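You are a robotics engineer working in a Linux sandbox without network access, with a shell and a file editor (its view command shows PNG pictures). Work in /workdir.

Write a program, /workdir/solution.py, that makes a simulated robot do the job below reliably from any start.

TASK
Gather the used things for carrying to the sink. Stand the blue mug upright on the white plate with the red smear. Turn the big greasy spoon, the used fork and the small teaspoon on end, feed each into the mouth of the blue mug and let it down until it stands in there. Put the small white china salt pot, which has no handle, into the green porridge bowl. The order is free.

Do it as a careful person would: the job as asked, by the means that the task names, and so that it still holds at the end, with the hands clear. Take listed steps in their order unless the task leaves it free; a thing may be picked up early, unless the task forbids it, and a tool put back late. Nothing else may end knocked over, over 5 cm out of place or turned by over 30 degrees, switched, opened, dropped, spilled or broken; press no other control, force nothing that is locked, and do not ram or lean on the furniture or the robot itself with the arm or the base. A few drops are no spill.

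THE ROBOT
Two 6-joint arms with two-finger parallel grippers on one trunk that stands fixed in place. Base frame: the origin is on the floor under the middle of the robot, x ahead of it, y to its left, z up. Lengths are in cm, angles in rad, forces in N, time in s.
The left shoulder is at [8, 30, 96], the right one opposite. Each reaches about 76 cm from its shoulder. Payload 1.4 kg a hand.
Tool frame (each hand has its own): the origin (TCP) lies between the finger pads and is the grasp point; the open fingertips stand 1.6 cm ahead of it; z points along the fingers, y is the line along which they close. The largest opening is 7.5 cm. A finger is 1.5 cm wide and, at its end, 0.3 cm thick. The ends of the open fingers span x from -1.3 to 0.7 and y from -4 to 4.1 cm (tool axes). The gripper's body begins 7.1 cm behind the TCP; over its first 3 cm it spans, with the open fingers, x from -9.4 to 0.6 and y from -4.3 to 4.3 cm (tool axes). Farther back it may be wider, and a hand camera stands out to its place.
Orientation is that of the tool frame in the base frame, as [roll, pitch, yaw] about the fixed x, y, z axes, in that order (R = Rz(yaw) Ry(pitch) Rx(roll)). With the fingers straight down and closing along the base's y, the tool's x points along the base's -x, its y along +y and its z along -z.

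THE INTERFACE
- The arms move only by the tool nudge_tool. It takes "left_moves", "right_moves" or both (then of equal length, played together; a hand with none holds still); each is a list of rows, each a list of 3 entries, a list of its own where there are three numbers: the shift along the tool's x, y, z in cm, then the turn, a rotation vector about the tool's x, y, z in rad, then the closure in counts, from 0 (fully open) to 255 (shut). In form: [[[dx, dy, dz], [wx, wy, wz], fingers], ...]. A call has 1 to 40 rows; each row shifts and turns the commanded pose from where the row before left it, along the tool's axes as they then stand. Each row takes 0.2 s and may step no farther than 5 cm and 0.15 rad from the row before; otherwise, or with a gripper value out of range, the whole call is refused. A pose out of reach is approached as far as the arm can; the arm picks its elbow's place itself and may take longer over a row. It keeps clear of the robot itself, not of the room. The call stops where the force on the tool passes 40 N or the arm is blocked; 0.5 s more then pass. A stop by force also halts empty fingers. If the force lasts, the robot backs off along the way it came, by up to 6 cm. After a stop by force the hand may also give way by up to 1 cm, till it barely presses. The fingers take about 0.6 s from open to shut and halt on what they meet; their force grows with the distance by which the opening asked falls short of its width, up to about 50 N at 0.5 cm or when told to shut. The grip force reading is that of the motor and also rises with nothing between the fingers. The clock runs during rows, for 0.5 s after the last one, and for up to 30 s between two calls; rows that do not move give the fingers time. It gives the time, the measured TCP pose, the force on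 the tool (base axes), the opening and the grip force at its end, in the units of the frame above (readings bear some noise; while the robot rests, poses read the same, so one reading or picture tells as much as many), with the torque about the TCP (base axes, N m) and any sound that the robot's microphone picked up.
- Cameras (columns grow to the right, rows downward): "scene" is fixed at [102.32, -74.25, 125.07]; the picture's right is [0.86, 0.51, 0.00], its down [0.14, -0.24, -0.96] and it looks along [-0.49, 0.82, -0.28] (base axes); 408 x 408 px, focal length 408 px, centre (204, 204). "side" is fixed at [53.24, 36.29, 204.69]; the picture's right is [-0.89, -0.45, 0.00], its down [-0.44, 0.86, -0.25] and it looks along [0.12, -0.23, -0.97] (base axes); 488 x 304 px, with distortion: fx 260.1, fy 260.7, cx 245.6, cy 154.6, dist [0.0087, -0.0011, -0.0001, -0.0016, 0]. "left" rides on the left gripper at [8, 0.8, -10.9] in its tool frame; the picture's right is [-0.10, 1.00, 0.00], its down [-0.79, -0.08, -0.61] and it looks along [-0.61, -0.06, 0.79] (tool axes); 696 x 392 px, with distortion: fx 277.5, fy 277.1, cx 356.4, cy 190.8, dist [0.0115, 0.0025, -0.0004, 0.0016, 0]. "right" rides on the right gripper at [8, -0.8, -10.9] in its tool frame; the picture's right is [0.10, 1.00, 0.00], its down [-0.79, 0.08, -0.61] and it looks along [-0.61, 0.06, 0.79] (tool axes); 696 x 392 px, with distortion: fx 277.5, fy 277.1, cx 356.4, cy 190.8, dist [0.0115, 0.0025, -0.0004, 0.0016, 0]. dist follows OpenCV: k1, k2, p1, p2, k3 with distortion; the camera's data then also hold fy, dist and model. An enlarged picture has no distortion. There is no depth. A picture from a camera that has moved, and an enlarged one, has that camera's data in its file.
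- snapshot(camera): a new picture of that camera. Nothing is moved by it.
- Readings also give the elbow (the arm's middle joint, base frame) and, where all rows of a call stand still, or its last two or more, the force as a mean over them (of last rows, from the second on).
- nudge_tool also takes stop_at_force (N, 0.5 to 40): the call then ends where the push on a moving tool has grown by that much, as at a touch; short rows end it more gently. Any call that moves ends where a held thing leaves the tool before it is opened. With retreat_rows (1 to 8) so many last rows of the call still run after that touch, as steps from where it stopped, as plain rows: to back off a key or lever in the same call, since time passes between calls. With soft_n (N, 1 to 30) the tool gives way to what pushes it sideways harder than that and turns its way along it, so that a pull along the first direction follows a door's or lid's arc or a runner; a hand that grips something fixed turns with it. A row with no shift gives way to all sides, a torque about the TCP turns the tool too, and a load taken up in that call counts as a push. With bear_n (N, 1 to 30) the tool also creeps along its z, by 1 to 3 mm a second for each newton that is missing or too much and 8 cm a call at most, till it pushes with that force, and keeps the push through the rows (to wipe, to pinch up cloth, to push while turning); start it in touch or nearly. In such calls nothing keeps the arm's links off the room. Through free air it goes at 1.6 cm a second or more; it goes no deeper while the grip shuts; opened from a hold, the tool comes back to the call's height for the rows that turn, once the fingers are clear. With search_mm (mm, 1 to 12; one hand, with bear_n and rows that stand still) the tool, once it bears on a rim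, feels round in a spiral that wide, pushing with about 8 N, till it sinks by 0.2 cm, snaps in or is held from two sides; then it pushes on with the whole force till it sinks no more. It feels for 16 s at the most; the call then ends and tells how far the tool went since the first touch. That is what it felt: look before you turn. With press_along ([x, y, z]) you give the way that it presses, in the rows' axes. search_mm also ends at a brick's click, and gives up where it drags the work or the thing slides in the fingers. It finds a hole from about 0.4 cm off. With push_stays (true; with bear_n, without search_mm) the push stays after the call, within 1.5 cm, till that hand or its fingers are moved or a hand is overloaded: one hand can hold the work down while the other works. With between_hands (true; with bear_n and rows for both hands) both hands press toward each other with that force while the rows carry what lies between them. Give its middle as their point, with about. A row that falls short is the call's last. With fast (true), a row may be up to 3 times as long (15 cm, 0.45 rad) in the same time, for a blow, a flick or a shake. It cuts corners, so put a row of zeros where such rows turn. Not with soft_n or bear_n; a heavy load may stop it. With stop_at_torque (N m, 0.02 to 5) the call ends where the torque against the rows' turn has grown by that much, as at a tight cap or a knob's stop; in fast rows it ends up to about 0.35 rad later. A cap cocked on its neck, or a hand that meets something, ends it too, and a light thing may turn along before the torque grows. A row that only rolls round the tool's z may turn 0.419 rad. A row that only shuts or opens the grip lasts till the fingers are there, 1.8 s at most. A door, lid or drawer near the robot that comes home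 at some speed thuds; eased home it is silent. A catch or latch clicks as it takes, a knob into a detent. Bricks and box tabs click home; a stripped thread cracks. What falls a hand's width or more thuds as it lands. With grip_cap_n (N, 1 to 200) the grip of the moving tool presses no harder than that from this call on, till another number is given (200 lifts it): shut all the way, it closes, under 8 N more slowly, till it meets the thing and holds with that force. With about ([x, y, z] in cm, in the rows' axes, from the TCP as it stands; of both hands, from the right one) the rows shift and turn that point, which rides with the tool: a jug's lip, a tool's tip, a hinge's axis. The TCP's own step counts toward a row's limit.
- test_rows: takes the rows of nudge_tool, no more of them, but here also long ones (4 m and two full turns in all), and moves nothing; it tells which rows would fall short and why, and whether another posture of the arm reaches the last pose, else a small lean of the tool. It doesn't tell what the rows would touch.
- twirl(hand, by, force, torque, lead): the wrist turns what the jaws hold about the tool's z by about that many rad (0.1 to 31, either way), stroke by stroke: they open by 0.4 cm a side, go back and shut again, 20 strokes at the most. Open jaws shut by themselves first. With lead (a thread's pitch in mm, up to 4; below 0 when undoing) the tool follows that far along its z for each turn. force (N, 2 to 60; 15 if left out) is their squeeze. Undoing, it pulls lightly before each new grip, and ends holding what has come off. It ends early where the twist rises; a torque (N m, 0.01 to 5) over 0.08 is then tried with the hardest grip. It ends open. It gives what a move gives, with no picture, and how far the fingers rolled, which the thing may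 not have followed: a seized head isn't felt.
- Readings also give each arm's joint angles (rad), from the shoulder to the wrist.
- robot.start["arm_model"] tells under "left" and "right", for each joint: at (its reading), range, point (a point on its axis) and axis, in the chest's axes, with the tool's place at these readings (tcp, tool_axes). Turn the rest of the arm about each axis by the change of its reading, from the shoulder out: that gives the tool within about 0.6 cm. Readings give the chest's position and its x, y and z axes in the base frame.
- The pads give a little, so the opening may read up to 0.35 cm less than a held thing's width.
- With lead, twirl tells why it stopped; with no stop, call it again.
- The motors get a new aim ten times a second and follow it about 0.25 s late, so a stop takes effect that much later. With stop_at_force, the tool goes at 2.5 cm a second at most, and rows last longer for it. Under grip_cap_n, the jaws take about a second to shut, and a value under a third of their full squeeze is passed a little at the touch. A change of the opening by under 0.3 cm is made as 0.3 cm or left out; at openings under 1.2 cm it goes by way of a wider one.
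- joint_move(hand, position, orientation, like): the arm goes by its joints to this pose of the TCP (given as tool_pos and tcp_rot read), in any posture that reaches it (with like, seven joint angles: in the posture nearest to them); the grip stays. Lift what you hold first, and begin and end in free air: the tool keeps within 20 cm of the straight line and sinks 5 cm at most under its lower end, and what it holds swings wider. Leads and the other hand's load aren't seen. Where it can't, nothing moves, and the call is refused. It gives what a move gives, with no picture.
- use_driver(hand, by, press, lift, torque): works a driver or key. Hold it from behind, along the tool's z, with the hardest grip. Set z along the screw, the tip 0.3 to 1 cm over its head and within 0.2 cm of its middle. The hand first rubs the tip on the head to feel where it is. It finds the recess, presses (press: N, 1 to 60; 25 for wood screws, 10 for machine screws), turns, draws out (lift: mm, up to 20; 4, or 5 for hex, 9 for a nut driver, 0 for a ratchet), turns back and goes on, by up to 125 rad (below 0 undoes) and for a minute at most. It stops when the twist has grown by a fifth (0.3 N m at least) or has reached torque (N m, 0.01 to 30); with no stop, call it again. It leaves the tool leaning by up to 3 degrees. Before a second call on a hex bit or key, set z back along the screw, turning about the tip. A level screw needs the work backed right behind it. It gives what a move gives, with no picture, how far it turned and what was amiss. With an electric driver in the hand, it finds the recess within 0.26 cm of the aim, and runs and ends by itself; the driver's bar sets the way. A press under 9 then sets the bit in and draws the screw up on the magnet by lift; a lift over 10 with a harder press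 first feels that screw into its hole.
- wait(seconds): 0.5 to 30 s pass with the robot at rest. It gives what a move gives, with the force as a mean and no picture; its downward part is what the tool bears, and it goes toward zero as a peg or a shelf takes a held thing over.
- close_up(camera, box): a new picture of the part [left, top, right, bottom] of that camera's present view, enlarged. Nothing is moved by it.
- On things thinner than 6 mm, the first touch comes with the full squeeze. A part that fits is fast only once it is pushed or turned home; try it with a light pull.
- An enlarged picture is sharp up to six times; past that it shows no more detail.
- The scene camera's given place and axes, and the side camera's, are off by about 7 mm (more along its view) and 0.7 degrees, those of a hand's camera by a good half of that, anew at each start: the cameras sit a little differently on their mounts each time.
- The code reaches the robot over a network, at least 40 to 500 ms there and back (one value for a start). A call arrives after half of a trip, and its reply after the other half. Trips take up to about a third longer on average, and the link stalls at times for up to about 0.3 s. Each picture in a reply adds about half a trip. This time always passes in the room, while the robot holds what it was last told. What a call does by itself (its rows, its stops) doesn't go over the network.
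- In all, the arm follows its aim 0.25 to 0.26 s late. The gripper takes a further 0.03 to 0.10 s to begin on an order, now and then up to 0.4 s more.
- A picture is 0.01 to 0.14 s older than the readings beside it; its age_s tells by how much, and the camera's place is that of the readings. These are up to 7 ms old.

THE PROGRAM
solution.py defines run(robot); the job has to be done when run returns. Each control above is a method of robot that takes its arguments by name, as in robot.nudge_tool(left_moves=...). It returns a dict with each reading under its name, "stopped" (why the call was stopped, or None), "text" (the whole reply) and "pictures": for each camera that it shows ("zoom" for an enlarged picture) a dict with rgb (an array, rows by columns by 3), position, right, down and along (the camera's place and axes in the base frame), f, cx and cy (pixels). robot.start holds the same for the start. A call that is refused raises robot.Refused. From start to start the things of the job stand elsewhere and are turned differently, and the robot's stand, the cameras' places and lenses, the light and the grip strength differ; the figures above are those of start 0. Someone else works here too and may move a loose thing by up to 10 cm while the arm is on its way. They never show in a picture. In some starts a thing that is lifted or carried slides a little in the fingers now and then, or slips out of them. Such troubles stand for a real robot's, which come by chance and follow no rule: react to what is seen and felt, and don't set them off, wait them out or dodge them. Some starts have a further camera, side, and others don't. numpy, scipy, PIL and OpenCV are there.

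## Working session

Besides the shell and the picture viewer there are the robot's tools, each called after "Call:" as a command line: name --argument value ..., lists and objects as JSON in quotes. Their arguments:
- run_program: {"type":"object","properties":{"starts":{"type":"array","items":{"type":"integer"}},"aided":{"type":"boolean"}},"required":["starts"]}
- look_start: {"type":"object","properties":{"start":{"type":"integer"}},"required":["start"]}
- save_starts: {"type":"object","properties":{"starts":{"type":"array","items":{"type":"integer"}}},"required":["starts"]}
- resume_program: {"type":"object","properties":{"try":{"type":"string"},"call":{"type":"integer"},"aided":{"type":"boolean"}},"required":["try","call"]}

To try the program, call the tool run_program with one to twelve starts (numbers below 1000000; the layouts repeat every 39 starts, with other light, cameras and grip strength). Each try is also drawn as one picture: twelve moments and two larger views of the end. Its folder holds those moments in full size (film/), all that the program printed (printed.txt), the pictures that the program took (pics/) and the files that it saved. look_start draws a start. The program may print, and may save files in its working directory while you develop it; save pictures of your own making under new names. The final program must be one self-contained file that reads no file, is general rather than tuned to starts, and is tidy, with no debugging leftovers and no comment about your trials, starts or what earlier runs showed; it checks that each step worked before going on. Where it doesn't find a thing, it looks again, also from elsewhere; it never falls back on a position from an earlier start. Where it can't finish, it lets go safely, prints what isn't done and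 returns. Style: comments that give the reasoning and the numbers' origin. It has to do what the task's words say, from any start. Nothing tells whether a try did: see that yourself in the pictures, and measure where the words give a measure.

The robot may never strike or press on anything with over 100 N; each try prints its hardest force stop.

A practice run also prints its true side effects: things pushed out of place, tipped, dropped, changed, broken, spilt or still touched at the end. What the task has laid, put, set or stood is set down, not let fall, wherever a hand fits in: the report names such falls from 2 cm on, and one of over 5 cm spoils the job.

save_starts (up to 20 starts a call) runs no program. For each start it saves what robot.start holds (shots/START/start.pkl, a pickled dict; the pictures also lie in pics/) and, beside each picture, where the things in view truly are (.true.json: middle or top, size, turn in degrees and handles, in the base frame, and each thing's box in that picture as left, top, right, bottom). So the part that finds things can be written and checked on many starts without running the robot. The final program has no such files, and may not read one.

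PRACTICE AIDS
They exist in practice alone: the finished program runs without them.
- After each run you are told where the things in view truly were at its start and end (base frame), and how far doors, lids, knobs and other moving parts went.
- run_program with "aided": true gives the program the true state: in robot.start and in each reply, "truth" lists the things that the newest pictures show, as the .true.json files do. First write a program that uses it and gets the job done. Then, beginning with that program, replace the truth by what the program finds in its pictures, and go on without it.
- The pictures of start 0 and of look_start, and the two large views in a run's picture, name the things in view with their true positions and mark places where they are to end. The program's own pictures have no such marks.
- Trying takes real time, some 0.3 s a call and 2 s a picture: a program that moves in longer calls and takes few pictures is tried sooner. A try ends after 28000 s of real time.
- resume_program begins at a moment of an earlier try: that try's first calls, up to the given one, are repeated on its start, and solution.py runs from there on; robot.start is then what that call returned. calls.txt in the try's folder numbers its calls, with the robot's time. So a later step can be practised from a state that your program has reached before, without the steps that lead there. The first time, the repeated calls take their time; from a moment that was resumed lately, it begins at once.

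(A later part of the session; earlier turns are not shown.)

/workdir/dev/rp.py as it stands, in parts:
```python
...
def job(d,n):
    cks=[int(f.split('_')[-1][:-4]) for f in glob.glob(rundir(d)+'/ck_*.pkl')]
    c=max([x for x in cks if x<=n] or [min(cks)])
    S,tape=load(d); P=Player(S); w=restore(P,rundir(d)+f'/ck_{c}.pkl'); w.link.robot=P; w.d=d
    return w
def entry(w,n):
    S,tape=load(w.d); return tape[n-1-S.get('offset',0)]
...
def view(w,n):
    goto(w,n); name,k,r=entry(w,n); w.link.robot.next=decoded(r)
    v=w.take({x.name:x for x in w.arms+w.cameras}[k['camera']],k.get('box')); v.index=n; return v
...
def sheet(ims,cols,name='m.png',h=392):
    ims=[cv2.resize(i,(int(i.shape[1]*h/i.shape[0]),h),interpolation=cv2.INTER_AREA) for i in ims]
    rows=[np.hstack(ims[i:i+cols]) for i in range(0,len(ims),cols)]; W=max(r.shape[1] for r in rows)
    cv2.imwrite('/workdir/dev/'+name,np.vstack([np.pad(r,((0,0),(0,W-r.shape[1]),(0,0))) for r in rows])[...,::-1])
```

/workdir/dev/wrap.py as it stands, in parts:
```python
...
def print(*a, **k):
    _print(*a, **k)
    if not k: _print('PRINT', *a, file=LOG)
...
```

```bash
cd /workdir; cat parts/30_view.py
```

```text
# --------------------------------------------------------------------------------------------
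# Pictures, and fitting outlines to them
# --------------------------------------------------------------------------------------------

def blur(image, sigma):
    return cv2.GaussianBlur(image, (0, 0), sigma)


def sample(image, uv):
    """Image values at any points; zero outside."""
    flat = np.asarray(uv, np.float32).reshape(-1, 2)
    table = np.pad(flat, ((0, 256 - len(flat) % 256), (0, 0))).reshape(-1, 256, 2)
    values = cv2.remap(image, table, None, cv2.INTER_LINEAR).reshape((-1,) + image.shape[2:])
    return values[:len(flat)].reshape(uv.shape[:-1] + image.shape[2:])


def slopes(image):
    return cv2.Sobel(image, -1, 1, 0, scale=0.125), cv2.Sobel(image, -1, 0, 1, scale=0.125)


def edge_field(image):
    """Sharp edges as strength (0 to 1) times cos and sin of twice their direction.

    Steel mirrors whatever is around it, so only its outline is dependable. The stone's
    speckles and its glare are soft: their slope survives a blur, and is taken off. What is
    left of them points every way and so averages to nothing along an outline.
    """
    image = 16 * np.sqrt(image.astype(np.float32))  # Evens out contrast in light and shade.
    gx, gy = slopes(blur(image, 0.6))
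    field = np.dstack([(gy * gy - gx * gx).mean(2), -2 * (gx * gy).mean(2)])
    fine = np.sqrt(norm(field)) + 1e-3
    gx, gy = slopes(blur(image, 2.0))
    sharp = np.maximum(fine - 1.2 * np.sqrt((gx * gx + gy * gy).mean(2)), 0)
    grain = 1.5 + 2 * np.percentile(sharp[::3, ::3], 70)
    return field * (sharp ** 2 / (sharp ** 2 + grain ** 2) / fine ** 2)[..., None]


def tint(rgb, name):
    """Whether colours are of a kind. The limits are wide, as each camera has its own cast."""
    r, g, b = np.moveaxis(rgb.astype(np.float32), -1, 0)
    top, low = np.maximum(np.maximum(r, g), b), np.minimum(np.minimum(r, g), b)
    if name == "blue":
        return (b > 1.8 * r + 10) & (b > 1.25 * g)
    if name == "green":
        return (g > 1.45 * r + 6) & (g > 1.08 * b)
    if name == "yellow":
        return (np.minimum(r, g) > 1.5 * b + 15) & (g > 0.75 * r)
    if name == "red":
        return (r > 1.08 * g) & (r > 1.05 * b) & (g > 50)
    if name == "vivid":
        return (top > 80) & (top > 1.6 * low)
    return (top > 85) & (top < 1.55 * low)  # White china, in light or shade.


class View:
    """A picture, undistorted, and how deep one can see at each pixel before the robot is in the way."""

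    def __init__(self, source, picture):
        self.source, self.given, self.rgb = source, picture_pose(picture), picture["rgb"]
        self.focal = np.array([picture["f"], picture.get("fy", picture["f"])])
        self.centre = np.array([picture["cx"], picture["cy"]]) - 0.5
        self.depth = np.full(self.rgb.shape[:2], 1000, np.float32)
        if "dist" in picture:
            lens = np.r_[np.c_[np.diag(self.focal), self.centre], [[0, 0, 1]]]
            self.rgb, self.depth = (cv2.undistort(image, lens, np.array(picture["dist"], float))
                                    for image in (self.rgb, self.depth))
        self.depth = cv2.erode(self.depth, np.ones((7, 7)), borderValue=0)
        self.vessels = {}  # Where china stood when the picture was taken; it hides things too.
        self.fields = {}
        self.doubt = 0.5  # How far the view may be off sideways, as the working hand has it.
        self.locate()

    @property
    def free(self):
        return (self.depth > 500).astype(np.uint8)

    def locate(self):
        self.pose = self.source.camera_pose(self.given)

    def project(self, points):
        local = (points - self.pose.p) @ self.pose.R
        uv = local[..., :2] / np.maximum(local[..., 2:], 0.5) * self.focal + self.centre
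        return np.where(local[..., 2:] > 0.5, uv, -1e4)

    def rays(self, uv):
        flat = (uv - self.centre) / self.focal
        return vec(flat[..., 0], flat[..., 1], 1)

    def on_level(self, uv, z):
        rays = self.rays(uv) @ self.pose.R.T
        return self.pose.p + rays * (z - self.pose.p[2]) / np.minimum(rays[..., 2:], -1e-3)

    def scale(self, point):
        """Pixels to the centimetre at a point."""
        return self.focal[0] / np.maximum((point - self.pose.p) @ self.pose.R[:, 2], 0.5)

    def may_show(self, points, radius):
        half = np.array(self.rgb.shape[1::-1]) / 2
        return (np.abs(self.project(points) - half) - half).max(-1) < 2 * radius * self.scale(points)

    def sees(self, points):
        return sample(self.depth, self.project(points)) > np.maximum((points - self.pose.p) @ self.pose.R[:, 2], 1)

    def shows(self, thing, points):
        """Like `sees`, but minds the walls of vessels other than the thing itself."""
        way = self.pose.p - points
        rays = points[:, None] + way[:, None] * np.minimum(np.arange(0, 45, 0.7) / norm(way)[:, None], 1)[..., None]
        seen = self.sees(points)
        for vessel, pose in self.vessels.items():
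            if vessel is not thing:
                seen &= ~vessel.crossed_by(pose.inv()(rays))
        return seen

    def hide_hull(self, points, pad):
        uv = np.clip(self.project(points), -1e4, 1e4)
        if uv.min() > -1e4:
            hull = cv2.convexHull(uv.round().astype(np.int32))
            cv2.fillConvexPoly(self.depth, hull, 0)
            cv2.polylines(self.depth, [hull], True, 0, 2 * pad)

    def hide_balls(self, balls):
        drawn, scales = np.full_like(self.depth, 1000), self.scale(balls[:, :3])
        for k in np.argsort(scales):
            uv, size = self.project(balls[k, :3]), scales[k] * (1.1 * balls[k, 3] + 0.45)
            if np.abs(uv).max() < 3000 and size < 400:
                cv2.circle(drawn, uv.round().astype(int).tolist(), int(size), self.focal[0] / scales[k], -1)
        self.depth = np.minimum(self.depth, drawn)

    def field(self, level):
        """The edge field, widened about twofold at each level for a wider capture."""
        if level not in self.fields:
            if level == 0:
                self.fields[0] = edge_field(self.rgb) * (self.depth > 0)[..., None]
            else:
                self.fields[level] = blur(self.field(0), 0.7 * 2 ** level) * 1.7 ** level
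        return self.fields[level]

    def support(self, outline, poses, reach=0.0):
        """How well each piece of an outline lies on an edge, for each of the poses."""
        ends = self.project(poses(outline.reshape(-1, 3))).astype(np.float32)
        first, second = ends[..., 0::2, :], ends[..., 1::2, :]
        dx, dy = np.moveaxis(second - first, -1, 0)
        pixels = reach * self.scale(poses.p.reshape(-1, 3)[0])
        field = sample(self.field(int(np.clip(np.log2(pixels + 1e-3), 0, 4))), (first + second) / 2)
        return (field[..., 0] * (dx * dx - dy * dy) + field[..., 1] * 2 * dx * dy) / (
            dx * dx + dy * dy + 1e-6)


def fit_outline(shape, pose, views, spread, frame=None, finest=0.05):
    """Moves a shape till its outline lies on the views' edges. Gives the pose and its score.

    `spread` says how far to search: three shifts and three turns in `frame`, which is the
    shape's own if not given. Each round tries a cloud of poses on edges that are widened to
    match, then halves the cloud. Where the views leave a choice, the smaller move wins.
    """
    spread, frame = np.asarray(spread, float), frame or pose
    lever = np.r_[1, 1, 1, [shape.size + norm(pose.p - frame.p)] * 3]
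    count = min(50 * 2 ** np.count_nonzero(spread), 1000)
    move, reach = np.zeros(6), (spread * lever).max()
    while True:
        moves = move + RANDOM.uniform(-1, 1, (count, 6)) * np.minimum(spread, reach / lever)
        moves[0] = move
        poses = frame * Pose.of(moves) * (frame.inv() * pose)
        scores = score_outline(shape, poses, views, reach / 4)
        best = (scores - 0.015 * norm(moves / (spread + 1e-9)) ** 2).argmax()
        move, reach = moves[best], 0.55 * reach
        if reach < finest:
            return poses[best], score_outline(shape, poses[[best]], views, finest / 2)[0]


def sightings(shape, pose, views):
    """For each view that shows a shape: the pieces of outline in sight, and their weight.

    Views with more detail count for more, and so do near ones, as their errors matter less.
    """
    for view in views:
        scale = view.scale(pose.p)
        if view.may_show(pose.p, shape.size):
            outline = shape.outline(pose.inv()(view.pose.p[None])[0])
            seen = view.shows(shape, pose(outline.mean(1)))
            if seen.mean() > 0.15:
                nearness = 80 / (40 + norm(view.pose.p - pose.p))
                yield view, outline[seen], min(scale / 10, 1.5) ** 2 * nearness * seen.mean()


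def weighted(scores, weights):
    """A mean in which too little in sight counts against."""
    return sum(score * weight for score, weight in zip(scores, weights)) / max(sum(weights), 0.4)


def score_outline(shape, poses, views, reach=0.0):
    """Mean support over all that the views show of a shape near the first of the poses."""
    seen = list(sightings(shape, poses[0], views))
    return np.zeros(len(poses.p)) + weighted(
        [view.support(outline, poses, reach).mean(-1) for view, outline, _ in seen], [s[2] for s in seen])


def best_supports(shape, pose, views):
    """Outline, support and weight by view. Each may be off by the 0.35 cm that calibration leaves."""
    steps = np.linspace(-0.35, 0.35, 15)
    nudges = vec(*grid(steps, steps), 0)
    for view, outline, weight in sightings(shape, pose, views):
        support = view.support(outline, pose.shifted(nudges @ view.pose.R.T))
        yield outline, support[support.mean(-1).argmax()], weight


def presence(shape, pose, views):
    """How clearly the views show a shape at a pose."""
    seen = list(best_supports(shape, pose, views))
    return weighted([support.mean() for _, support, _ in seen], [weight for _, _, weight in seen])


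def track(shape, pose, views, spread, frame=None):
    """Fits a shape to a few views, and shifts these till they agree about it.

    Calibration can leave a view 1 cm off. A fit to such views would be blurred, or would turn
    the shape to please them all. So each view has its own say on where the shape is, across its
    line of sight, and they are weighed by how clear and how trusted they are.
    """
    pose = fit_outline(shape, pose, views, spread, frame, finest=0.3)[0]
    for width in (1.2, 0.4):
        steps = np.linspace(-width, width, 31)
        nudges, says = vec(*grid(steps, steps), 0), []
        for view, outline, weight in sightings(shape, pose, views):
            shifts = nudges @ view.pose.R.T
            scores = view.support(outline, pose.shifted(shifts), width / 15).mean(-1) - 0.06 * norm(nudges) ** 2
            across = np.eye(3) - np.outer(view.pose.R[:, 2], view.pose.R[:, 2])
            says.append((view, across, shifts[scores.argmax()], min(weight, 1) * (scores.max() / view.doubt) ** 2))
        mean = np.linalg.solve(0.1 * np.eye(3) + sum(trust * across for _, across, _, trust in says),
                               np.zeros(3) + sum(trust * shift for _, _, shift, trust in says))
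        for view, across, shift, _ in says:
            view.pose = view.pose.shifted(across @ mean - shift)
        pose = fit_outline(shape, pose.shifted(mean), views, width / 2 * np.array(spread), frame)[0]
    return pose, presence(shape, pose, views)


# --------------------------------------------------------------------------------------------
# Calibration on the stone's speckles
# --------------------------------------------------------------------------------------------

MAP_SCALE = 4  # Cells to the centimetre; a speckle is about 1 cm wide.
MAP_CORNER = np.array([-5.0, -110.0])  # The map holds all that the arms can reach.
MAP = np.dstack([np.mgrid[0:100 * MAP_SCALE, 0:220 * MAP_SCALE].transpose(1, 2, 0) / MAP_SCALE
                 + MAP_CORNER, np.full((100 * MAP_SCALE, 220 * MAP_SCALE), COUNTER)])


def map_cell(points):
    """Column and row in the map."""
    return (points[..., 1::-1] - MAP_CORNER[::-1]) * MAP_SCALE


class Sheet:
    """Views from one place, laid flat on the worktop's plane and reduced to speckle contrast."""

    def __init__(self, views):
        self.view, self.pose = views[0], views[0].pose
        grey, self.valid = np.zeros(MAP.shape[:2], np.float32), np.zeros(MAP.shape[:2], bool)
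        away = norm(MAP - self.pose.p)
        for view in views:
            uv = view.project(MAP)
            # Speckles need about 2.5 px/cm along the direction in which they are foreshortened.
            good = view.sees(MAP) & (
                view.scale(MAP) * (self.pose.p[2] - COUNTER) > 2.5 * away)
            flat = sample(blur(np.sqrt(view.rgb.mean(2, dtype=np.float32)), 1.0), uv)
            grey[good], self.valid = flat[good], self.valid | good
        inside = self.valid.astype(np.float32)
        band = blur(grey, 0.8) / (blur(inside, 0.8) + 1e-3) - blur(grey, 4) / (blur(inside, 4) + 1e-3)
        band *= inside
        self.contrast = band / np.sqrt(blur(band * band, 6) + 0.02)


def match_sheets(a, b, reach):
    """Spots of the stone that both sheets show, as rays of their cameras; None if too few."""
    half, reach = 9, int(reach * MAP_SCALE)  # Patches of 4.5 cm hold a dozen speckles.
    both = cv2.erode((a.valid & b.valid).astype(np.uint8), np.ones((2 * half + 1,) * 2))
    edge = half + reach
    cells = np.argwhere(both[edge:-edge:7, edge:-edge:7]) * 7 + edge
    found = []
    for i, j in cells[RANDOM.permutation(len(cells))[:350]]:
        fit = cv2.matchTemplate(b.contrast[i - edge:i + edge + 1, j - edge:j + edge + 1],
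                                a.contrast[i - half:i + half + 1, j - half:j + half + 1],
                                cv2.TM_CCOEFF_NORMED)
        k, m = np.unravel_index(fit.argmax(), fit.shape)
        if fit[k, m] > 0.6 and 0 < min(k, m) and max(k, m) < 2 * reach:
            around = np.array([fit[k - 1:k + 2, m], fit[k, m - 1:m + 2]])
            curve = around @ [-1, 2, -1]
            if curve.min() > 0.03:  # A straight edge fits anywhere along itself.
                peak = [k - reach, m - reach] + (around[:, 2] - around[:, 0]) / (2 * curve)
                found.append([MAP[i, j, :2], MAP[i, j, :2] + peak / MAP_SCALE])
    if len(found) < 20:
        return None
    found = np.array(found)
    agree = cv2.findHomography(found[:, 0], found[:, 1], cv2.RANSAC, 0.25)[1]
    if agree is None or agree.sum() < max(20, 0.25 * len(found)):
        return None
    found = standing(found[agree[:, 0] > 0][:40]).p
    return [(sheet.view, sheet.pose.inv()(found[:, side])) for side, sheet in enumerate((a, b))]


def calibrate(groups):
    """Fits the errors of arms and cameras so that all views agree about the stone.

    Each group holds the views from one place. The first round has to catch errors of several
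    degrees; the later ones match more exactly, on sheets that are by then nearly aligned.
    Gives the matched spots, which are sure to be bare worktop.
    """
    sources = list({group[0].source.name: group[0].source for group in groups}.values())
    sizes = np.concatenate([source.ERROR_SIZE for source in sources])
    cuts = np.cumsum([len(source.ERROR_SIZE) for source in sources])[:-1]

    def spots(errors):
        for source, error in zip(sources, np.split(errors * sizes, cuts)):
            source.set_error(error)
        for group in groups:
            group[0].locate()
        sides = []
        for side in zip(*matches):
            eyes = np.concatenate([np.broadcast_to(v.pose.p, rays.shape) for v, rays in side])
            ways = np.concatenate([rays @ v.pose.R.T for v, rays in side])
            sides.append(eyes + ways * (COUNTER - eyes[:, 2:]) / ways[:, 2:])
        return sides

    def misfit(errors):
        # The model is good to some 0.1 cm, and spots of one pair of views err together,
        # hence the larger unit. The root softens wrong matches.
        first, second = spots(errors)
        off = (first - second)[:, :2] / 0.35
        return np.r_[(off / (1 + norm(off)[:, None] ** 2) ** 0.25).ravel(), errors]

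    errors = np.concatenate([source.error for source in sources]) / sizes
    for reach in (6.0, 3.0, 1.0):
        sheets = [Sheet(group) for group in groups]
        coarse = np.array([sheet.valid[::8, ::8].ravel() for sheet in sheets], np.float32)
        overlap = coarse @ coarse.T - np.diag(coarse.sum(1))
        pairs = {(max(i, j), min(i, j)) for i, row in enumerate(overlap)
                 for j in np.argsort(-row)[:5] if row[j] > 40}
        matches = [match_sheets(sheets[i], sheets[j], reach) for i, j in sorted(pairs)]
        matches = [match for match in matches if match]
        if len(matches) < 3:
            raise Setback("the cameras cannot be matched on the worktop")
        errors = least_squares(misfit, errors, max_nfev=12).x
        stone = spots(errors)
        for group in groups:
            for view in group:
                view.locate()
    return stone[0][norm(stone[0] - stone[1]) < 0.3]
```

```bash
cd /workdir; cat dev/wrap.py; cat dev/rp.py; cat dev/moved.py; ls runs/016_start107; tail -5 runs/016_start107/calls.txt; cat runs/016_start107/printed.txt | tail; tail -22 runs/016_start107/log.txt | cut -c1-220
```

```text
# ======== development wrapper ========
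import pickle, time, traceback, os
LOG = open('log.txt', 'w', buffering=1)
np.set_printoptions(suppress=True, linewidth=200)
def log(*a):
    print(*[np.round(x, 2) if isinstance(x, (float, np.ndarray, np.floating)) else x for x in a], file=LOG)
class Recorder:
    def __init__(self, robot, drop=(), start=None, offset=0):
        self.robot, self.Refused, self.tape, self.truth, self.offset = robot, robot.Refused, [], {}, offset
        start = start or robot.start
        self.start = dict(start, offset=offset); self.start['pictures'] = {k: v for k, v in start['pictures'].items() if k not in drop}
        self.note(robot.start)
    def note(self, r):
        for t in r.get('truth') or []: self.truth[t['name']] = t
    def __getattr__(self, name):
        def call(**k):
            try: r = getattr(self.robot, name)(**k)
            except self.Refused as e:
                log('   REFUSED', name, e); self.tape.append((name, k, {})); raise
            self.tape.append((name, k, r)); self.note(r)
            odd = [l[:150] for l in r['text'].split('\n') if ':' not in l[:24] and 'joints allow' not in l and name == 'nudge_tool']
            if odd or r['stopped']: log('   !!', self.n(), r['stopped'], odd)
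            return r
        return call
    def n(self): return len(self.tape) + self.offset
    def save(self):
        for _, _, r in self.tape:
            for p in r.get('pictures', {}).values(): p['rgb'] = cv2.imencode('.png', p['rgb'])[1]
        pickle.dump((self.start, self.tape), open('tape.pkl', 'wb'))
ALL = {t.name: t for t in VESSELS + CUTLERY}
NAMES = {MUG:'used mug',PLATE:'used side plate',BOWL:'porridge bowl',POT:'china salt pot',COFFEE:'mug of coffee',SPOON:'greasy spoon',FORK:'used fork',TEASPOON:'teaspoon'}
def ps(p): return '[%.2f %.2f %.2f y%.0f t%.1f]' % (*p.p, np.degrees(p.yaw), np.degrees(p.tilt))
def fmt(x):
    if isinstance(x, Pose): return ps(x) if x.p.ndim == 1 else 'poses'
    if hasattr(x, 'name'): return x.name
    if isinstance(x, type): return x.__name__
    if isinstance(x, (tuple, list)): return '(' + ' '.join(fmt(y) for y in x[:6]) + ')'
    if isinstance(x, dict): return '{' + ' '.join(fmt(k) + ':' + fmt(v) for k, v in x.items()) + '}'
    if isinstance(x, (float, np.floating)): return '%.2f' % x
    if isinstance(x, np.ndarray): return str(np.round(x, 2)) if x.size < 10 else 'arr'
    if isinstance(x, View): return x.source.name[:2]
    if isinstance(x, (int, str, bool, np.bool_)) or x is None: return str(x)
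    return type(x).__name__
DEPTH = [0]; REC = [None]
def traced(cls, *names, after=None):
    for name in names:
        def make(f, name):
            def g(self, *a, **k):
                d = '  ' * DEPTH[0]; DEPTH[0] += 1; n0 = REC[0].n()
                try: r = f(self, *a, **k)
                except Setback as e:
                    log(d + '%d %s%s SETBACK %s' % (n0, name, fmt(a), e)); raise
                finally: DEPTH[0] -= 1
                log(d + '%d-%d %s%s%s %s' % (n0, REC[0].n(), name, fmt(a), '' if r is None else ' -> ' + fmt(r), after(self, *a) if after else ''))
                return r
            return g
        if hasattr(cls, name): setattr(cls, name, make(getattr(cls, name), name))
def checkpoint(w, tag=''):
    skip = ('link', 'arms', 'cameras', 'places')
    def enc(x):
        if isinstance(x, Pose): return ('P', np.array(x.p), np.array(x.R))
        if isinstance(x, (Vessel, Cutlery)): return ('T', x.name)
        if isinstance(x, type): return ('C', x.__name__)
        if isinstance(x, dict): return ('D', [(enc(k), enc(v)) for k, v in x.items()])
        if isinstance(x, (list, set)): return ('L' if isinstance(x, list) else 'S', [enc(v) for v in x])
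        return ('V', x)
    st = dict(w=enc({k: v for k, v in vars(w).items() if k not in skip}), start=REC[0].start, n=REC[0].n(), readings={k: v for k, v in w.link.readings.items() if k != 'pictures'},
              src={s.name: enc({k: v for k, v in vars(s).items() if k not in ('link', 'overview')}) for s in w.arms + w.cameras})
    pickle.dump(st, open('ck_%d.pkl' % REC[0].n(), 'wb')); log('CHECKPOINT', REC[0].n(), tag)
def restore(robot, path):
    st = pickle.load(open(path, 'rb'))
    def dec(x):
        return {'P': lambda: Pose(x[1], x[2]), 'T': lambda: ALL[x[1]], 'C': lambda: globals()[x[1]], 'D': lambda: {dec(k): dec(v) for k, v in x[1]}, 'L': lambda: [dec(v) for v in x[1]], 'S': lambda: {dec(v) for v in x[1]}, 'V': lambda: x[1]}[x[0]]()
    REC[0] = rec = Recorder(robot, start=st['start'], offset=st['n']); w = Job(rec); vars(w).update(dec(st['w']))
    for s in w.arms + w.cameras: vars(s).update(dec(st['src'][s.name]))
    w.link.readings = st['readings']
    return w
MID = {MUG: (1.9, 0, 4.72), COFFEE: (1.9, 0, 4.72), PLATE: (0, 0, 1), BOWL: (0, 0, 3.4), POT: (0, 0, 3.7), FORK: (0, 0, 1.1), SPOON: (0, 0, .9), TEASPOON: (0, 0, .7)}
def truth_of(thing, pose=None):
    t = REC[0].truth.get(NAMES[thing])
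    if t and pose: return 'ERR %s y%s t%s' % ((pose(np.array([MID[thing]]))[0] - t['centre']).round(1), t['yaw'], t.get('tilt'))
    return '' if not t else 'TRUE %s y%s t%s' % (t['centre'], t['yaw'], t.get('tilt'))
traced(Arm, 'touch_down', after=lambda s, *a: 'at %s gap %.2f' % (ps(s.pose), s.gap))
traced(Arm, 'settle', after=lambda s, goal, *a: 'off %s %.1f' % ((s.pose.p - goal.p).round(2), np.degrees(norm((s.pose.inv() * goal).turn()))))
def _fim(self, thing, views, before=(), f=Job.find_in_mug):
    QUIET[0] = 1; f(self, thing, views, before); QUIET[0] = 0
    if thing in self.in_mug:
        p = self.poses[MUG] * self.in_mug[thing]; log('  ' * DEPTH[0] + 'in mug %.2f before %.2f' % (_presence0(thing, p, views), _presence0(thing, p, before)), truth_of(thing, p))
    else: log('NOT IN MUG', thing.name, truth_of(thing))
Job.find_in_mug = _fim; _presence0 = presence
traced(Job, 'plan_grasp', 'plan_draw', 'take_hold', 'draw_mug_nearer', 'finish', 'plan_slide', 'plan_rest', 'pick_up', 'put_in', 'lay_aside', 'seek', 'watch', 'withdraw', 'recover')
traced(Job, 'plan_homing')
traced(Job, 'survey', after=lambda s: fmt(s.poses) + ' missing ' + fmt(list(s.missing)))
traced(Job, 'lower', after=lambda s, arm, *a: 'gap %.2f' % arm.gap)
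LAST = [0]
def _presence(shape, pose, views, f=presence):
    LAST[0] = r = f(shape, pose, views)
    if not QUIET[0]: log('  ' * DEPTH[0] + 'presence', shape.name, ps(pose), r, ' '.join('%s:%.2f' % (v.source.name[:2], f(shape, pose, [v])) for v in views) if len(views) < 5 else '', truth_of(shape, pose))
    return r
presence = _presence; QUIET = [0]
traced(Job, 'measure_load', after=lambda s, arm, v: 'grasp p%s r%s gap %.2f' % (arm.grasp.p.round(2), np.degrees(arm.grasp.turn()).round(), arm.gap))
def _bring(self, thing, misses, f=Job.bring):
    checkpoint(self, thing.name); f(self, thing, misses)
    log('BROUGHT', thing.name, self.is_home(thing), 't', self.link.readings['t'], truth_of(thing), )
Job.bring = _bring
_print = print
def print(*a, **k):
    _print(*a, **k)
    if not k: _print('PRINT', *a, file=LOG)
_run = run
def run(robot):
    t0 = time.time()
    try:
        if RESUME: restore(robot, RESUME).work()
        else:
            REC[0] = Recorder(robot, drop=DROP); _run(REC[0])
    except Exception:
        log(traceback.format_exc()); _print('CRASH')
    log('END', REC[0].n(), 'calls', time.time() - t0, 's real', time.process_time(), 's cpu'); REC[0].save()
RESUME, DROP = None, ()
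"""offline replay from a checkpoint: at(d, n) gives a Job as at checkpoint <= n and the views since"""
import os,sys,glob,pickle,time
src=open('/workdir/dev/sol.py').read()+open('/workdir/dev/wrap.py').read().replace("open('log.txt', 'w', buffering=1)","open(os.devnull,'w')")
exec(compile(src,'sol.py','exec'))
np.set_printoptions(suppress=True,linewidth=200,precision=2)
_T={}
def rundir(d):
    return d if os.path.isdir(d) else glob.glob(f'/workdir/runs/{d}*')[0]
def load(d):
    if d not in _T:
        S,tape=pickle.load(open(rundir(d)+'/tape.pkl','rb')); _T[d]=S,tape
    return _T[d]
def decoded(r):
    for p in r.get('pictures',{}).values():
        if p['rgb'].ndim<3: p['rgb']=cv2.imdecode(p['rgb'],cv2.IMREAD_COLOR)
    return r
class Player:
    class Refused(Exception): pass
    def __init__(s,S): s.start=S; s.next=None
    def snapshot(s,**k): return s.next
    def close_up(s,**k): return s.next
def job(d,n):
    cks=[int(f.split('_')[-1][:-4]) for f in glob.glob(rundir(d)+'/ck_*.pkl')]
    c=max([x for x in cks if x<=n] or [min(cks)])
    S,tape=load(d); P=Player(S); w=restore(P,rundir(d)+f'/ck_{c}.pkl'); w.link.robot=P; w.d=d
    return w
def entry(w,n):
    S,tape=load(w.d); return tape[n-1-S.get('offset',0)]
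def goto(w,n):
    S,tape=load(w.d); w.truth={}
    for name,k,r in tape[:n-S.get('offset',0)]:
        if 't' in r: w.link.readings=r
        for t in r.get('truth') or []: w.truth[t['name']]=t
def view(w,n):
    goto(w,n); name,k,r=entry(w,n); w.link.robot.next=decoded(r)
    v=w.take({x.name:x for x in w.arms+w.cameras}[k['camera']],k.get('box')); v.index=n; return v
def true(w,thing):
    t=w.truth[NAMES[thing]]; a=np.radians(t['yaw']); c=np.array(t['centre'])
    if thing in(MUG,COFFEE): c=c-1.9*np.array([np.cos(a),np.sin(a),0])
    return standing(c,90,a)
def draw(im,v,segs,col=(255,0,0),k=1):
    for a,b in v.project(segs):
        if abs(a).max()<5000 and abs(b).max()<5000: cv2.line(im,tuple(((a+.5)*k*16-8).astype(int)),tuple(((b+.5)*k*16-8).astype(int)),col,1,cv2.LINE_AA,4)
def overlay(v,items,k=1,mask=True):
    im=cv2.resize(v.rgb,None,fx=k,fy=k,interpolation=cv2.INTER_CUBIC)
    if mask:
        m=cv2.resize(v.free,None,fx=k,fy=k,interpolation=0); im[(m==0)&(cv2.dilate(m,np.ones((3,3)))>0)]=(255,0,255)
    for th,p,col in items:
        o=th.outline(p.inv()(v.pose.p[None])[0]); s=v.shows(th,p(o.mean(1))); draw(im,v,p(o[s].reshape(-1,3)).reshape(-1,2,3),col,k)
    return im
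def sheet(ims,cols,name='m.png',h=392):
    ims=[cv2.resize(i,(int(i.shape[1]*h/i.shape[0]),h),interpolation=cv2.INTER_AREA) for i in ims]
    rows=[np.hstack(ims[i:i+cols]) for i in range(0,len(ims),cols)]; W=max(r.shape[1] for r in rows)
    cv2.imwrite('/workdir/dev/'+name,np.vstack([np.pad(r,((0,0),(0,W-r.shape[1]),(0,0))) for r in rows])[...,::-1])
"""when things truly moved, and how near the arms' read poses were"""
from rp import *
d=sys.argv[1]; S,tape=load(d); last={}; lo,hi=(int(x) for x in sys.argv[2:4]) if len(sys.argv)>3 else (0,9999)
for i,(name,k,r) in enumerate(tape):
    n=i+1+S.get('offset',0)
    for t in r.get('truth') or []:
        if 'centre' not in t or t['name'] not in NAMES.values() and 'brush' not in t['name']: continue
        o=last.get(t['name'])
        if o and lo<=n<=hi and (norm(np.subtract(o['centre'],t['centre']))>0.5): print(n,name,[x for x in k if x!='box'],t['name'],o['centre'],o['yaw'],'->',t['centre'],t['yaw'],t['tilt'],'L',r.get('left_tool_pos'),'R',r.get('right_tool_pos'))
        last[t['name']]=t
calls.txt
ck_124.pkl
ck_136.pkl
ck_46.pkl
ck_87.pkl
film
film.png
log.txt
pics
printed.txt
solution.py
170 385.3 s nudge_tool
171 385.7 s close_up
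172 386.3 s close_up
173 386.9 s snapshot
174 387.5 s close_up
Setback: the fork is not where it was.
124 pick_up(left fork [47.71 13.62 91.97 y-174 t158.1]) SETBACK the fork is not where it was
PRINT Setback: the fork is not where it was.
136-136 recover() 
CHECKPOINT 136 fork
  136-138 withdraw(left) 
  138-139 withdraw(right) 
136-152 seek(fork) 
152-152 plan_grasp(fork) -> (left [42.26 17.49 91.66 y-177 t164.0]) 
    153-154 watch(left ([0.35 0.15 1.51 1.03 1.67 0.36] [0.35 0.33 1.51 1.03 1.67 0.36]) arr) 
    presence fork [44.88 17.43 90.08 y3 t1.0] 0.56 sc:0.59 si:0.68 le:0.54 ri:0.53 ERR [-0.7  0.1  0.1] y3.0 t0
    160-160 settle([41.44 17.41 96.04 y-177 t164.0] 0.50) off [-0.12  0.02  0.07] 0.3
    presence fork [44.79 17.33 89.94 y3 t1.0] 0.57 sc:0.55 si:0.00 le:0.56 ri:0.58 ERR [-0.8  0.  -0.1] y3.0 t0
    164-165 settle([41.49 17.09 96.04 y-177 t164.0] 0.25) off [ 0.05 -0.01  0.1 ] 0.3
    166-167 settle([42.31 17.17 92.86 y-177 t164.0] 0.20) off [-0.12 -0.08 -0.13] 0.2
    167-168 touch_down(2 1.80) at [42.34 17.01 91.72 y-177 t163.5] gap 0.76
  152-168 take_hold(left fork HandleHold [42.26 17.49 91.66 y-177 t164.0]) 
  168-168 plan_slide(left fork [44.79 17.33 89.94 y3 t1.0]) -> [0. 0. 0.] 
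  169-170 settle([42.34 17.01 95.72 y-177 t163.5] 0.40) off [-0.03  0.02 -0.32] 0.8
    presence fork [44.79 17.10 93.70 y3 t5.7] 0.61 sc:0.48 si:0.27 le:0.77 ri:0.56 ERR [-0.8  0.1  0.2] y3.0 t1
  174-174 measure_load(left (sc si le ri)) grasp p[-1.92 -0.1   2.3 ] r[  -1. -161.   -8.] gap 0.76
152-174 pick_up(left fork [42.26 17.49 91.66 y-177 t164.0]) 
  174-174 plan_homing(left) -> (4.85 [0.11 1.   1.   0.5  0.16] [52.98 3.81 100.27 y-122 t75.9] [52.98 3.81 112.07 y-122 t75.9]) 
```

```bash
cd /workdir; cat /sys/fs/cgroup/memory.events 2>/dev/null; cat /sys/fs/cgroup/memory.peak /sys/fs/cgroup/memory.max 2>/dev/null; free -m; dmesg 2>/dev/null | tail -5; grep -h '^END' runs/016_*/log.txt; head -1 runs/016_start107/log.txt; ls -la --time-style=full-iso runs/016_*/log.txt | awk '{print $7,$9}'; df -h /workdir | tail -1; du -sh runs
```

```text
               total        used        free      shared  buff/cache   available
Mem:            3984         340        3304          13         569        3643
Swap:              0           0           0
END 1924 calls 13973.29 s real 579.76 s cpu
END 316 calls 1232.75 s real 128.31 s cpu
END 264 calls 1054.45 s real 106.99 s cpu
END 287 calls 1140.53 s real 114.41 s cpu
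END 1766 calls 12877.97 s real 753.75 s cpu
END 286 calls 1155.08 s real 123.64 s cpu
END 332 calls 1501.63 s real 134.67 s cpu
END 309 calls 1198.82 s real 136.71 s cpu
END 558 calls 3439.06 s real 253.23 s cpu
END 417 calls 2012.05 s real 176.93 s cpu
END 266 calls 1105.64 s real 110.43 s cpu
/workdir/runs/016_start107
09:09:50.015814440 runs/016_start100/log.txt
05:32:36.795264720 runs/016_start107/log.txt
05:37:38.483277445 runs/016_start108/log.txt
05:36:07.347273601 runs/016_start110/log.txt
05:35:59.639273276 runs/016_start114/log.txt
08:52:13.792019706 runs/016_start81/log.txt
05:37:37.087277386 runs/016_start84/log.txt
05:41:55.239288274 runs/016_start88/log.txt
05:38:19.359279169 runs/016_start89/log.txt
06:15:46.211373937 runs/016_start90/log.txt
05:51:11.131311721 runs/016_start91/log.txt
05:36:15.035273925 runs/016_start95/log.txt
/dev/vda        252G  5.5G   76G   7% /
4.0G	runs
```

```bash
cd /workdir; dev/lg 016_start100 1 150 'settle\|touch_down'
```

```text
/workdir/runs/016_start100
DROP ()
 presence plate [43.91 -46.53 90.00 y0 t0.0] 0.2 sc:0.19 si:0.01 ERR [ 0.1 -2.7 0. ] y-135.0 t0
 presence plate [43.66 -44.13 90.00 y0 t0.0] 0.63 ERR [-0.1 -0.3 0. ] y-135.0 t0
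 presence blue mug [34.71 -80.35 90.00 y112 t0.0] 0.53 ERR [-0.1 -0.4 0. ] y112.0 t0
 presence green bowl [78.60 -34.92 90.00 y0 t0.0] 0.46 ERR [ 0.3 -0. 0. ] y-165.0 t0
 presence salt pot [62.29 -4.16 90.00 y0 t0.0] 0.75 ERR [0.1 0.1 0. ] y-130.0 t0
 presence yellow mug [65.89 -47.33 90.00 y-160 t0.0] 0.52 ERR [ 0.1 -0.3 0. ] y-165.0 t0
0-40 survey() {plate:[43.66 -44.13 90.00 y0 t0.0] blue mug:[34.71 -80.35 90.00 y112 t0.0] green bowl:[78.60 -34.92 90.00 y0 t0.0] salt pot:[62.29 -4.16 90.00 y0 t0.0] yellow mug:[65.89 -47.33 90.00 y-
40-40 plan_grasp(salt pot) -> (right [61.50 -3.81 96.61 y156 t112.7]) 
 presence salt pot [62.33 -3.92 90.41 y0 t0.0] 0.52 sc:0.40 si:0.57 le:0.56 ERR [0.1 0.4 0.4] y-130.0 t0
 presence salt pot [62.01 -4.33 90.68 y0 t0.0] 0.48 sc:0.39 si:0.61 le:0.51 ri:0.45 ERR [-0.2 -0. 0.7] y-130.0 t0
 40-63 take_hold(right salt pot BellyHold [61.50 -3.81 96.61 y156 t112.7]) 
 presence salt pot [62.15 -4.13 93.44 y-0 t0.8] 0.38 sc:0.32 si:0.45 le:0.38 ri:0.35 ERR [-0.1 -0.1 0.7] y-130.0 t0
 presence salt pot [62.33 -4.12 93.49 y-4 t2.7] 0.4 sc:0.27 si:0.50 le:0.49 ri:0.34 ERR [-0.1 -0.2 0.8] y-130.0 t0
 69-69 measure_load grasp p[6.27 0.12 3.61] r[ -24. -111. 14.] gap 5.81
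 69-69 plan_homing(right) 2.11 [77.56 -34.77 91.28 y17 t8.1] [76.72 -34.66 100.28 y17 t8.1]) 
 presence salt pot [76.95 -34.77 100.30 y16 t6.4] 0.39 sc:0.50 si:0.44 le:0.43 ri:0.33 ERR [ 0. -0.5 0.6] y-113.0 t7
 presence salt pot [77.02 -34.73 100.34 y17 t7.1] 0.41 sc:0.52 si:0.43 le:0.44 ri:0.35 ERR [ 0.1 -0.6 0.6] y-113.0 t7
 76-76 measure_load grasp p[6.16 0.09 3.75] r[ -22. -109. 15.] gap 5.81
 presence green bowl [78.27 -35.27 90.77 y0 t0.0] 0.42 sc:0.29 si:0.75 le:0.38 ri:0.00 ERR [-0. -0.4 0.8] y-165.0 t0
 76-76 plan_homing(right) 2.50 [77.23 -35.13 91.28 y17 t8.1] [76.40 -35.02 100.28 y17 t8.1]) 
 83-86 lower(right [77.23 -35.13 91.28 y17 t8.1] 2.00 1.50) gap 5.81
 presence salt pot [78.12 -34.96 91.43 y16 t0.0] 0.63 sc:0.58 si:0.69 le:0.51 ri:0.70 ERR [ 0.1 -0.1 0.6] y-112.0 t0
BROUGHT salt pot True t 160.2 TRUE [78.0, -34.9, 94.5] y-112.0 t0
92-92 plan_grasp(blue mug) -> (right [31.69 -81.97 98.60 y112 t131.8]) 
 presence blue mug [34.55 -80.38 90.31 y112 t0.0] 0.37 sc:0.24 si:0.51 ri:0.39 ERR [-0.3 -0.4 0.3] y112.0 t0
 92-105 take_hold(right blue mug RimHold [31.69 -81.97 98.60 y112 t131.8]) 
 presence blue mug [34.80 -80.81 93.46 y113 t0.7] 0.39 sc:0.33 si:0.48 ri:0.39 ERR [-0.2 -0.4 0.2] y107.0 t1
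 presence blue mug [34.74 -80.80 93.50 y119 t1.2] 0.41 sc:0.34 si:0.51 ri:0.41 ERR [-0.4 -0.5 0.2] y107.0 t1
 111-111 measure_load grasp p[6.46 3.45 5.9 ] r[-164. 1. 74.] gap 0.82
 111-111 plan_homing(right) 0.52 [43.69 -44.13 90.70 y145 t0.1] [43.72 -44.14 95.00 y145 t0.1]) 
 presence blue mug [43.49 -43.87 95.16 y145 t3.2] 0.45 sc:0.39 si:0.52 le:0.42 ri:0.47 ERR [-0.5 -0.2 0.1] y140.0 t2
 119-119 measure_load grasp p[6.57 3.48 5.62] r[166. -0. -69.] gap 0.82
 presence plate [43.31 -43.62 90.71 y0 t0.0] 0.57 sc:0.42 si:0.66 le:0.67 ri:0.55 ERR [-0.5 0.2 0.7] y-135.0 t0
 119-119 plan_homing(right) 0.52 [43.34 -43.62 90.70 y145 t0.1] [43.37 -43.63 95.00 y145 t0.1]) 
 120-125 lower(right [43.34 -43.62 90.70 y145 t0.1] 2.00 1.50) gap 0.82
 presence blue mug [43.83 -43.86 90.95 y146 t0.0] 0.47 sc:0.33 si:0.52 le:0.45 ri:0.55 ERR [-0.6 -0.1 0.3] y140.0 t0
BROUGHT blue mug True t 215.5 TRUE [42.9, -42.7, 95.4] y140.0 t0
131-131 plan_grasp(fork) -> (right [54.18 -21.83 91.89 y106 t171.0]) 
 presence fork [53.84 -19.63 89.76 y106 t0.0] 0.53 sc:0.27 si:0.25 le:0.50 ri:0.56 ERR [ 0.1 0.3 -0.2] y106.0 t0
 presence fork [53.64 -19.95 90.23 y105 t0.0] 0.52 sc:0.25 si:0.00 le:0.49 ri:0.58 ERR [-0.1 -0. 0.2] y106.0 t0
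 131-149 take_hold(right fork HandleHold [54.18 -21.83 91.89 y106 t171.0]) 
 presence fork [53.70 -20.03 94.08 y106 t4.5] 0.55 sc:0.53 si:0.00 le:0.58 ri:0.51 ERR [-0. -0.1 0.1] y106.0 t0
 155-155 measure_load grasp p[ 2.02 -0.19 1.95] r[-166. 2. 1.] gap 0.74
 155-155 plan_homing(right) 0.82 [45.47 -46.59 100.60 y135 t79.8] [45.47 -46.59 112.40 y135 t79.8]) 
 presence fork [45.33 -46.32 112.31 y128 t77.5] 0.52 sc:0.45 si:0.32 le:0.56 ri:0.53 ERR [ 0. -0.1 -0.2] y132.0 t79
 162-162 measure_load grasp p[ 2.28 -0.02 1.66] r[-171. -0. 4.] gap 0.74
 presence blue mug [44.21 -43.64 90.52 y140 t0.0] 0.48 sc:0.43 si:0.23 le:0.48 ri:0.00 ERR [-0.1 0.3 -0.2] y140.0 t0
 162-162 plan_homing(right) 0.89 [45.86 -46.35 100.60 y136 t79.8] [45.86 -46.35 112.40 y136 t79.8]) 
 164-168 lower(right [45.86 -46.35 100.60 y136 t79.8] 7.00 3.50) gap 0.74
 presence blue mug [44.19 -43.78 90.75 y136 t0.0] 0.43 sc:0.27 si:0.24 le:0.39 ri:0.55 ERR [-0.1 0.2 0.1] y140.0 t0
 in mug 0.25 before 0.04 ERR [-1.3 4.3 1. ] y112.0 t60
BROUGHT fork True t 276.3 TRUE [45.3, -46.2, 99.4] y112.0 t60
174-174 plan_grasp(big spoon) -> (right [35.77 -61.63 91.67 y133 t173.3]) 
 presence big spoon [34.24 -60.16 90.04 y132 t0.0] 0.39 sc:0.42 si:0.60 le:0.19 ri:0.50 ERR [-0.2 -0.3 0. ] y133.0 t0
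 presence big spoon [34.20 -60.25 90.15 y133 t0.0] 0.4 sc:0.43 si:0.51 le:0.20 ri:0.51 ERR [-0.2 -0.3 0.1] y133.0 t0
 174-194 take_hold(right big spoon HandleHold [35.77 -61.63 91.67 y133 t173.3]) 
 presence big spoon [33.28 -59.07 94.08 y134 t16.6] 0.26 sc:0.12 si:0.26 le:0.25 ri:0.41 ERR [-1. 0.6 0.1] y133.0 t1
 presence big spoon [33.13 -59.05 94.21 y133 t18.2] 0.26 sc:0.14 si:0.21 le:0.24 ri:0.41 ERR [-1.1 0.6 0.3] y133.0 t1
 200-200 measure_load grasp p[3.54 0.17 1.2 ] r[171. -1. -34.] gap 0.82
 200-200 plan_homing(right) 1.99 [47.11 -45.59 99.71 y159 t68.8] [47.11 -45.59 111.51 y159 t68.8]) 
 presence big spoon [47.39 -46.01 112.44 y126 t83.9] 0.49 sc:0.45 si:0.37 le:0.46 ri:0.62 ERR [ 0.2 -0.2 -0.2] y130.0 t84
 206-206 measure_load grasp p[2.42 0.22 1.73] r[171. 3. -10.] gap 0.82
 presence blue mug [43.83 -44.95 90.59 y140 t0.0] 0.08 sc:0.09 si:0.02 le:0.08 ri:0.00 ERR [5. 3.1 0.8] y159.0 t78
200 put_in(right) SETBACK the blue mug is not where it was
PRINT Setback: the blue mug is not where it was.
206-207 recover() 
 207-208 withdraw(left) 
 presence blue mug [38.64 -47.01 90.70 y-124 t0.0] 0.13 ERR [ 0.2 -1.8 0.9] y159.0 t78
 presence blue mug [41.13 -52.42 90.70 y-132 t0.0] 0.13 ERR [ 2.5 -7. 0.9] y159.0 t78
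 presence blue mug [44.30 -48.46 90.70 y-132 t0.0] 0.14 ERR [ 5.6 -3.1 0.9] y159.0 t78
207 seek(blue mug) SETBACK the blue mug cannot be found
PRINT Setback: the blue mug cannot be found.
248-249 recover() 
 249-249 plan_rest(right) -> [28.45 -62.66 90.00 y-131 t0.0] 
 251-254 lower(right [28.45 -62.66 90.00 y-131 t0.0] 2.50 2.50) gap 0.82
 presence big spoon [29.03 -62.36 89.86 y-131 t0.0] 0.45 sc:0.32 si:0.00 le:0.39 ri:0.56 ERR [ 0. -0.1 -0.1] y-129.0 t17
249-260 lay_aside(right) 
BROUGHT big spoon False t 446.5 TRUE [29.0, -62.3, 90.9] y-129.0 t17
 260-261 withdraw(left) 
 261-263 withdraw(right) 
 presence blue mug [41.04 -47.90 90.70 y-172 t0.0] 0.11 ERR [ 1.8 -1.4 0.9] y159.0 t78
 presence blue mug [38.94 -47.67 90.70 y144 t0.0] 0.1 ERR [0. 0.2 0.9] y159.0 t78
 presence blue mug [3.33 -100.74 90.00 y52 t0.0] 0.1 ERR [-32.9 -52.4 0.2] y159.0 t78
260 seek(blue mug) SETBACK the blue mug cannot be found
PRINT Setback: the blue mug cannot be found.
335-335 recover() 
 335-335 withdraw(left) 
 335-335 withdraw(right) 
```

```bash
cd /workdir/dev; python3 moved.py 016_start100 160 215; sed -n 196,210p ../runs/016_start100/calls.txt; grep -n -A12 'plan_homing(right) -> (1.99' ../runs/016_start100/log.txt | cut -c1-220; cat > t1.py <<'E'
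from rp import *
w=job('016_start100',200)
ims=[]
for n in range(195,207):
    name,k,r=entry(w,n)
    print(n,name,{a:(len(b) if 'moves' in a else b) for a,b in k.items()}, r.get('stopped'), r.get('left_tool_pos'), r.get('right_tool_pos'), r.get('right_contact_force'))
    if name in('close_up','snapshot'):
        v=view(w,n); ims.append(v.rgb)
sheet(ims,4,h=330)
E
python3 t1.py
```

```text
163 nudge_tool ['right_moves'] used fork [44.8, -45.3, 112.8] 132.0 -> [45.2, -44.9, 112.5] 144.0 81 L [25.43, -0.47, 120.55] R [45.52, -44.59, 114.33]
164 nudge_tool ['right_moves'] used fork [45.2, -44.9, 112.5] 144.0 -> [45.6, -45.0, 112.8] 143.0 82 L [25.43, -0.47, 120.54] R [45.85, -44.8, 114.67]
165 nudge_tool ['right_moves'] used fork [45.6, -45.0, 112.8] 143.0 -> [45.7, -45.3, 108.6] 142.0 82 L [25.43, -0.46, 120.52] R [45.95, -45.06, 110.44]
166 nudge_tool ['right_moves'] used fork [45.7, -45.3, 108.6] 142.0 -> [45.5, -45.2, 107.8] 143.0 81 L [25.43, -0.46, 120.52] R [45.75, -44.91, 109.63]
168 nudge_tool ['right_moves', 'bear_n', 'press_along'] used fork [45.6, -45.2, 108.1] 144.0 -> [46.0, -45.2, 101.3] 139.0 82 L [25.45, -0.46, 120.49] R [46.29, -44.83, 103.08]
169 nudge_tool ['right_moves'] used fork [46.0, -45.2, 101.3] 139.0 -> [45.3, -46.2, 99.4] 112.0 60 L [25.45, -0.46, 120.49] R [46.34, -44.84, 103.18]
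177 nudge_tool ['right_moves'] used mug [42.9, -42.7, 95.4] 140.0 -> [38.3, -48.7, 95.2] 148.0 80 L [27.84, -14.62, 112.02] R [35.45, -60.47, 102.43]
177 nudge_tool ['right_moves'] used fork [45.3, -46.2, 99.4] 112.0 -> [37.5, -56.4, 92.8] 71.0 19 L [27.84, -14.62, 112.02] R [35.45, -60.47, 102.43]
178 close_up ['camera'] used mug [38.3, -48.7, 95.2] 148.0 -> [37.3, -47.2, 94.6] 152.0 78 L None R None
178 close_up ['camera'] used fork [37.5, -56.4, 92.8] 71.0 -> [36.7, -54.9, 93.3] 73.0 22 L None R None
179 close_up ['camera'] used fork [36.7, -54.9, 93.3] 73.0 -> [35.9, -53.9, 92.9] 67.0 5 L None R None
195 nudge_tool ['right_moves'] greasy spoon [34.5, -59.8, 90.9] 133.0 -> [34.3, -59.8, 94.3] 133.0 1 L [27.86, -14.72, 112.12] R [35.87, -61.19, 95.3]
195 nudge_tool ['right_moves'] used fork [35.9, -53.9, 92.9] 67.0 -> [36.3, -53.5, 94.5] 68.0 14 L [27.86, -14.72, 112.12] R [35.87, -61.19, 95.3]
196 nudge_tool ['right_moves'] greasy spoon [34.3, -59.8, 94.3] 133.0 -> [34.4, -59.9, 94.8] 133.0 1 L [27.86, -14.72, 112.13] R [35.84, -61.34, 95.77]
202 nudge_tool ['right_moves'] greasy spoon [34.4, -59.9, 94.8] 132.0 -> [46.3, -45.7, 112.7] 130.0 84 L [31.99, -5.32, 127.53] R [46.14, -45.41, 114.76]
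202 nudge_tool ['right_moves'] used fork [36.5, -53.5, 94.7] 70.0 -> [36.3, -53.8, 92.7] 65.0 9 L [31.99, -5.32, 127.53] R [46.14, -45.41, 114.76]
196 313.0 s nudge_tool
197 313.1 s close_up
198 313.2 s close_up
199 313.4 s close_up
200 313.6 s snapshot
201 319.6 s nudge_tool
202 323.6 s nudge_tool
203 323.7 s close_up
204 323.9 s close_up
205 324.1 s close_up
206 324.2 s snapshot
207 326.4 s nudge_tool
208 331.0 s nudge_tool
209 331.1 s close_up
210 331.3 s close_up
112:  200-200 plan_homing(right) -> (1.99 [0.46 0.2  0.7  0.8  0.86] [47.11 -45.59 99.71 y159 t68.8] [47.11 -45.59 111.51 y159 t68.8]) 
113-  200-201 watch(right ([-0.45 -0.11  2.56 -0.9   1.37  0.12] [-0.45 -0.3   2.2  -0.34  1.38  0.12]) arr) 
114-  202-202 settle([45.79 -45.69 115.00 y63 t89.0] 0.40) off [-0.15 -0.28 -0.16] 1.3
115-    presence big spoon [47.39 -46.01 112.44 y126 t83.9] 0.49 sc:0.45 si:0.37 le:0.46 ri:0.62 ERR [ 0.2 -0.2 -0.2] y130.0 t84
116-  206-206 measure_load(right (sc si le ri)) grasp p[2.42 0.22 1.73] r[171.   3. -10.] gap 0.82
117-  presence blue mug [43.83 -44.95 90.59 y140 t0.0] 0.08 sc:0.09 si:0.02 le:0.08 ri:0.00 ERR [5.  3.1 0.8] y159.0 t78
118-200 put_in(right) SETBACK the blue mug is not where it was
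119-PRINT Setback: the blue mug is not where it was.
120-206-207 recover() 
121-CHECKPOINT 207 big spoon
122-  207-208 withdraw(left) 
123-  presence blue mug [38.64 -47.01 90.70 y-124 t0.0] 0.13  ERR [ 0.2 -1.8  0.9] y159.0 t78
124-  presence blue mug [41.13 -52.42 90.70 y-132 t0.0] 0.13  ERR [ 2.5 -7.   0.9] y159.0 t78
195 nudge_tool {'right_moves': 7} None [27.86, -14.72, 112.12] [35.87, -61.19, 95.3] [-4.3, 5.6, -2.9]
196 nudge_tool {'right_moves': 2} None [27.86, -14.72, 112.13] [35.84, -61.34, 95.77] [-4.2, 5.5, -2.4]
197 close_up {'camera': 'scene', 'box': [131, 207, 246, 322]} None None None None
198 close_up {'camera': 'side', 'box': [262, 97, 370, 164]} None None None None
199 close_up {'camera': 'left', 'box': [262, 18, 431, 114]} None None None None
200 snapshot {'camera': 'right'} None None None None
201 nudge_tool {'left_moves': 9} None [31.99, -5.33, 127.49] [35.84, -61.37, 95.79] [-4.0, 4.1, -1.9]
202 nudge_tool {'right_moves': 16} None [31.99, -5.32, 127.53] [46.14, -45.41, 114.76] [2.2, -1.1, 1.5]
203 close_up {'camera': 'scene', 'box': [139, 124, 278, 263]} None None None None
204 close_up {'camera': 'side', 'box': [206, 96, 326, 171]} None None None None
205 close_up {'camera': 'left', 'box': [309, 23, 484, 121]} None None None None
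206 snapshot {'camera': 'right'} None None None None
```

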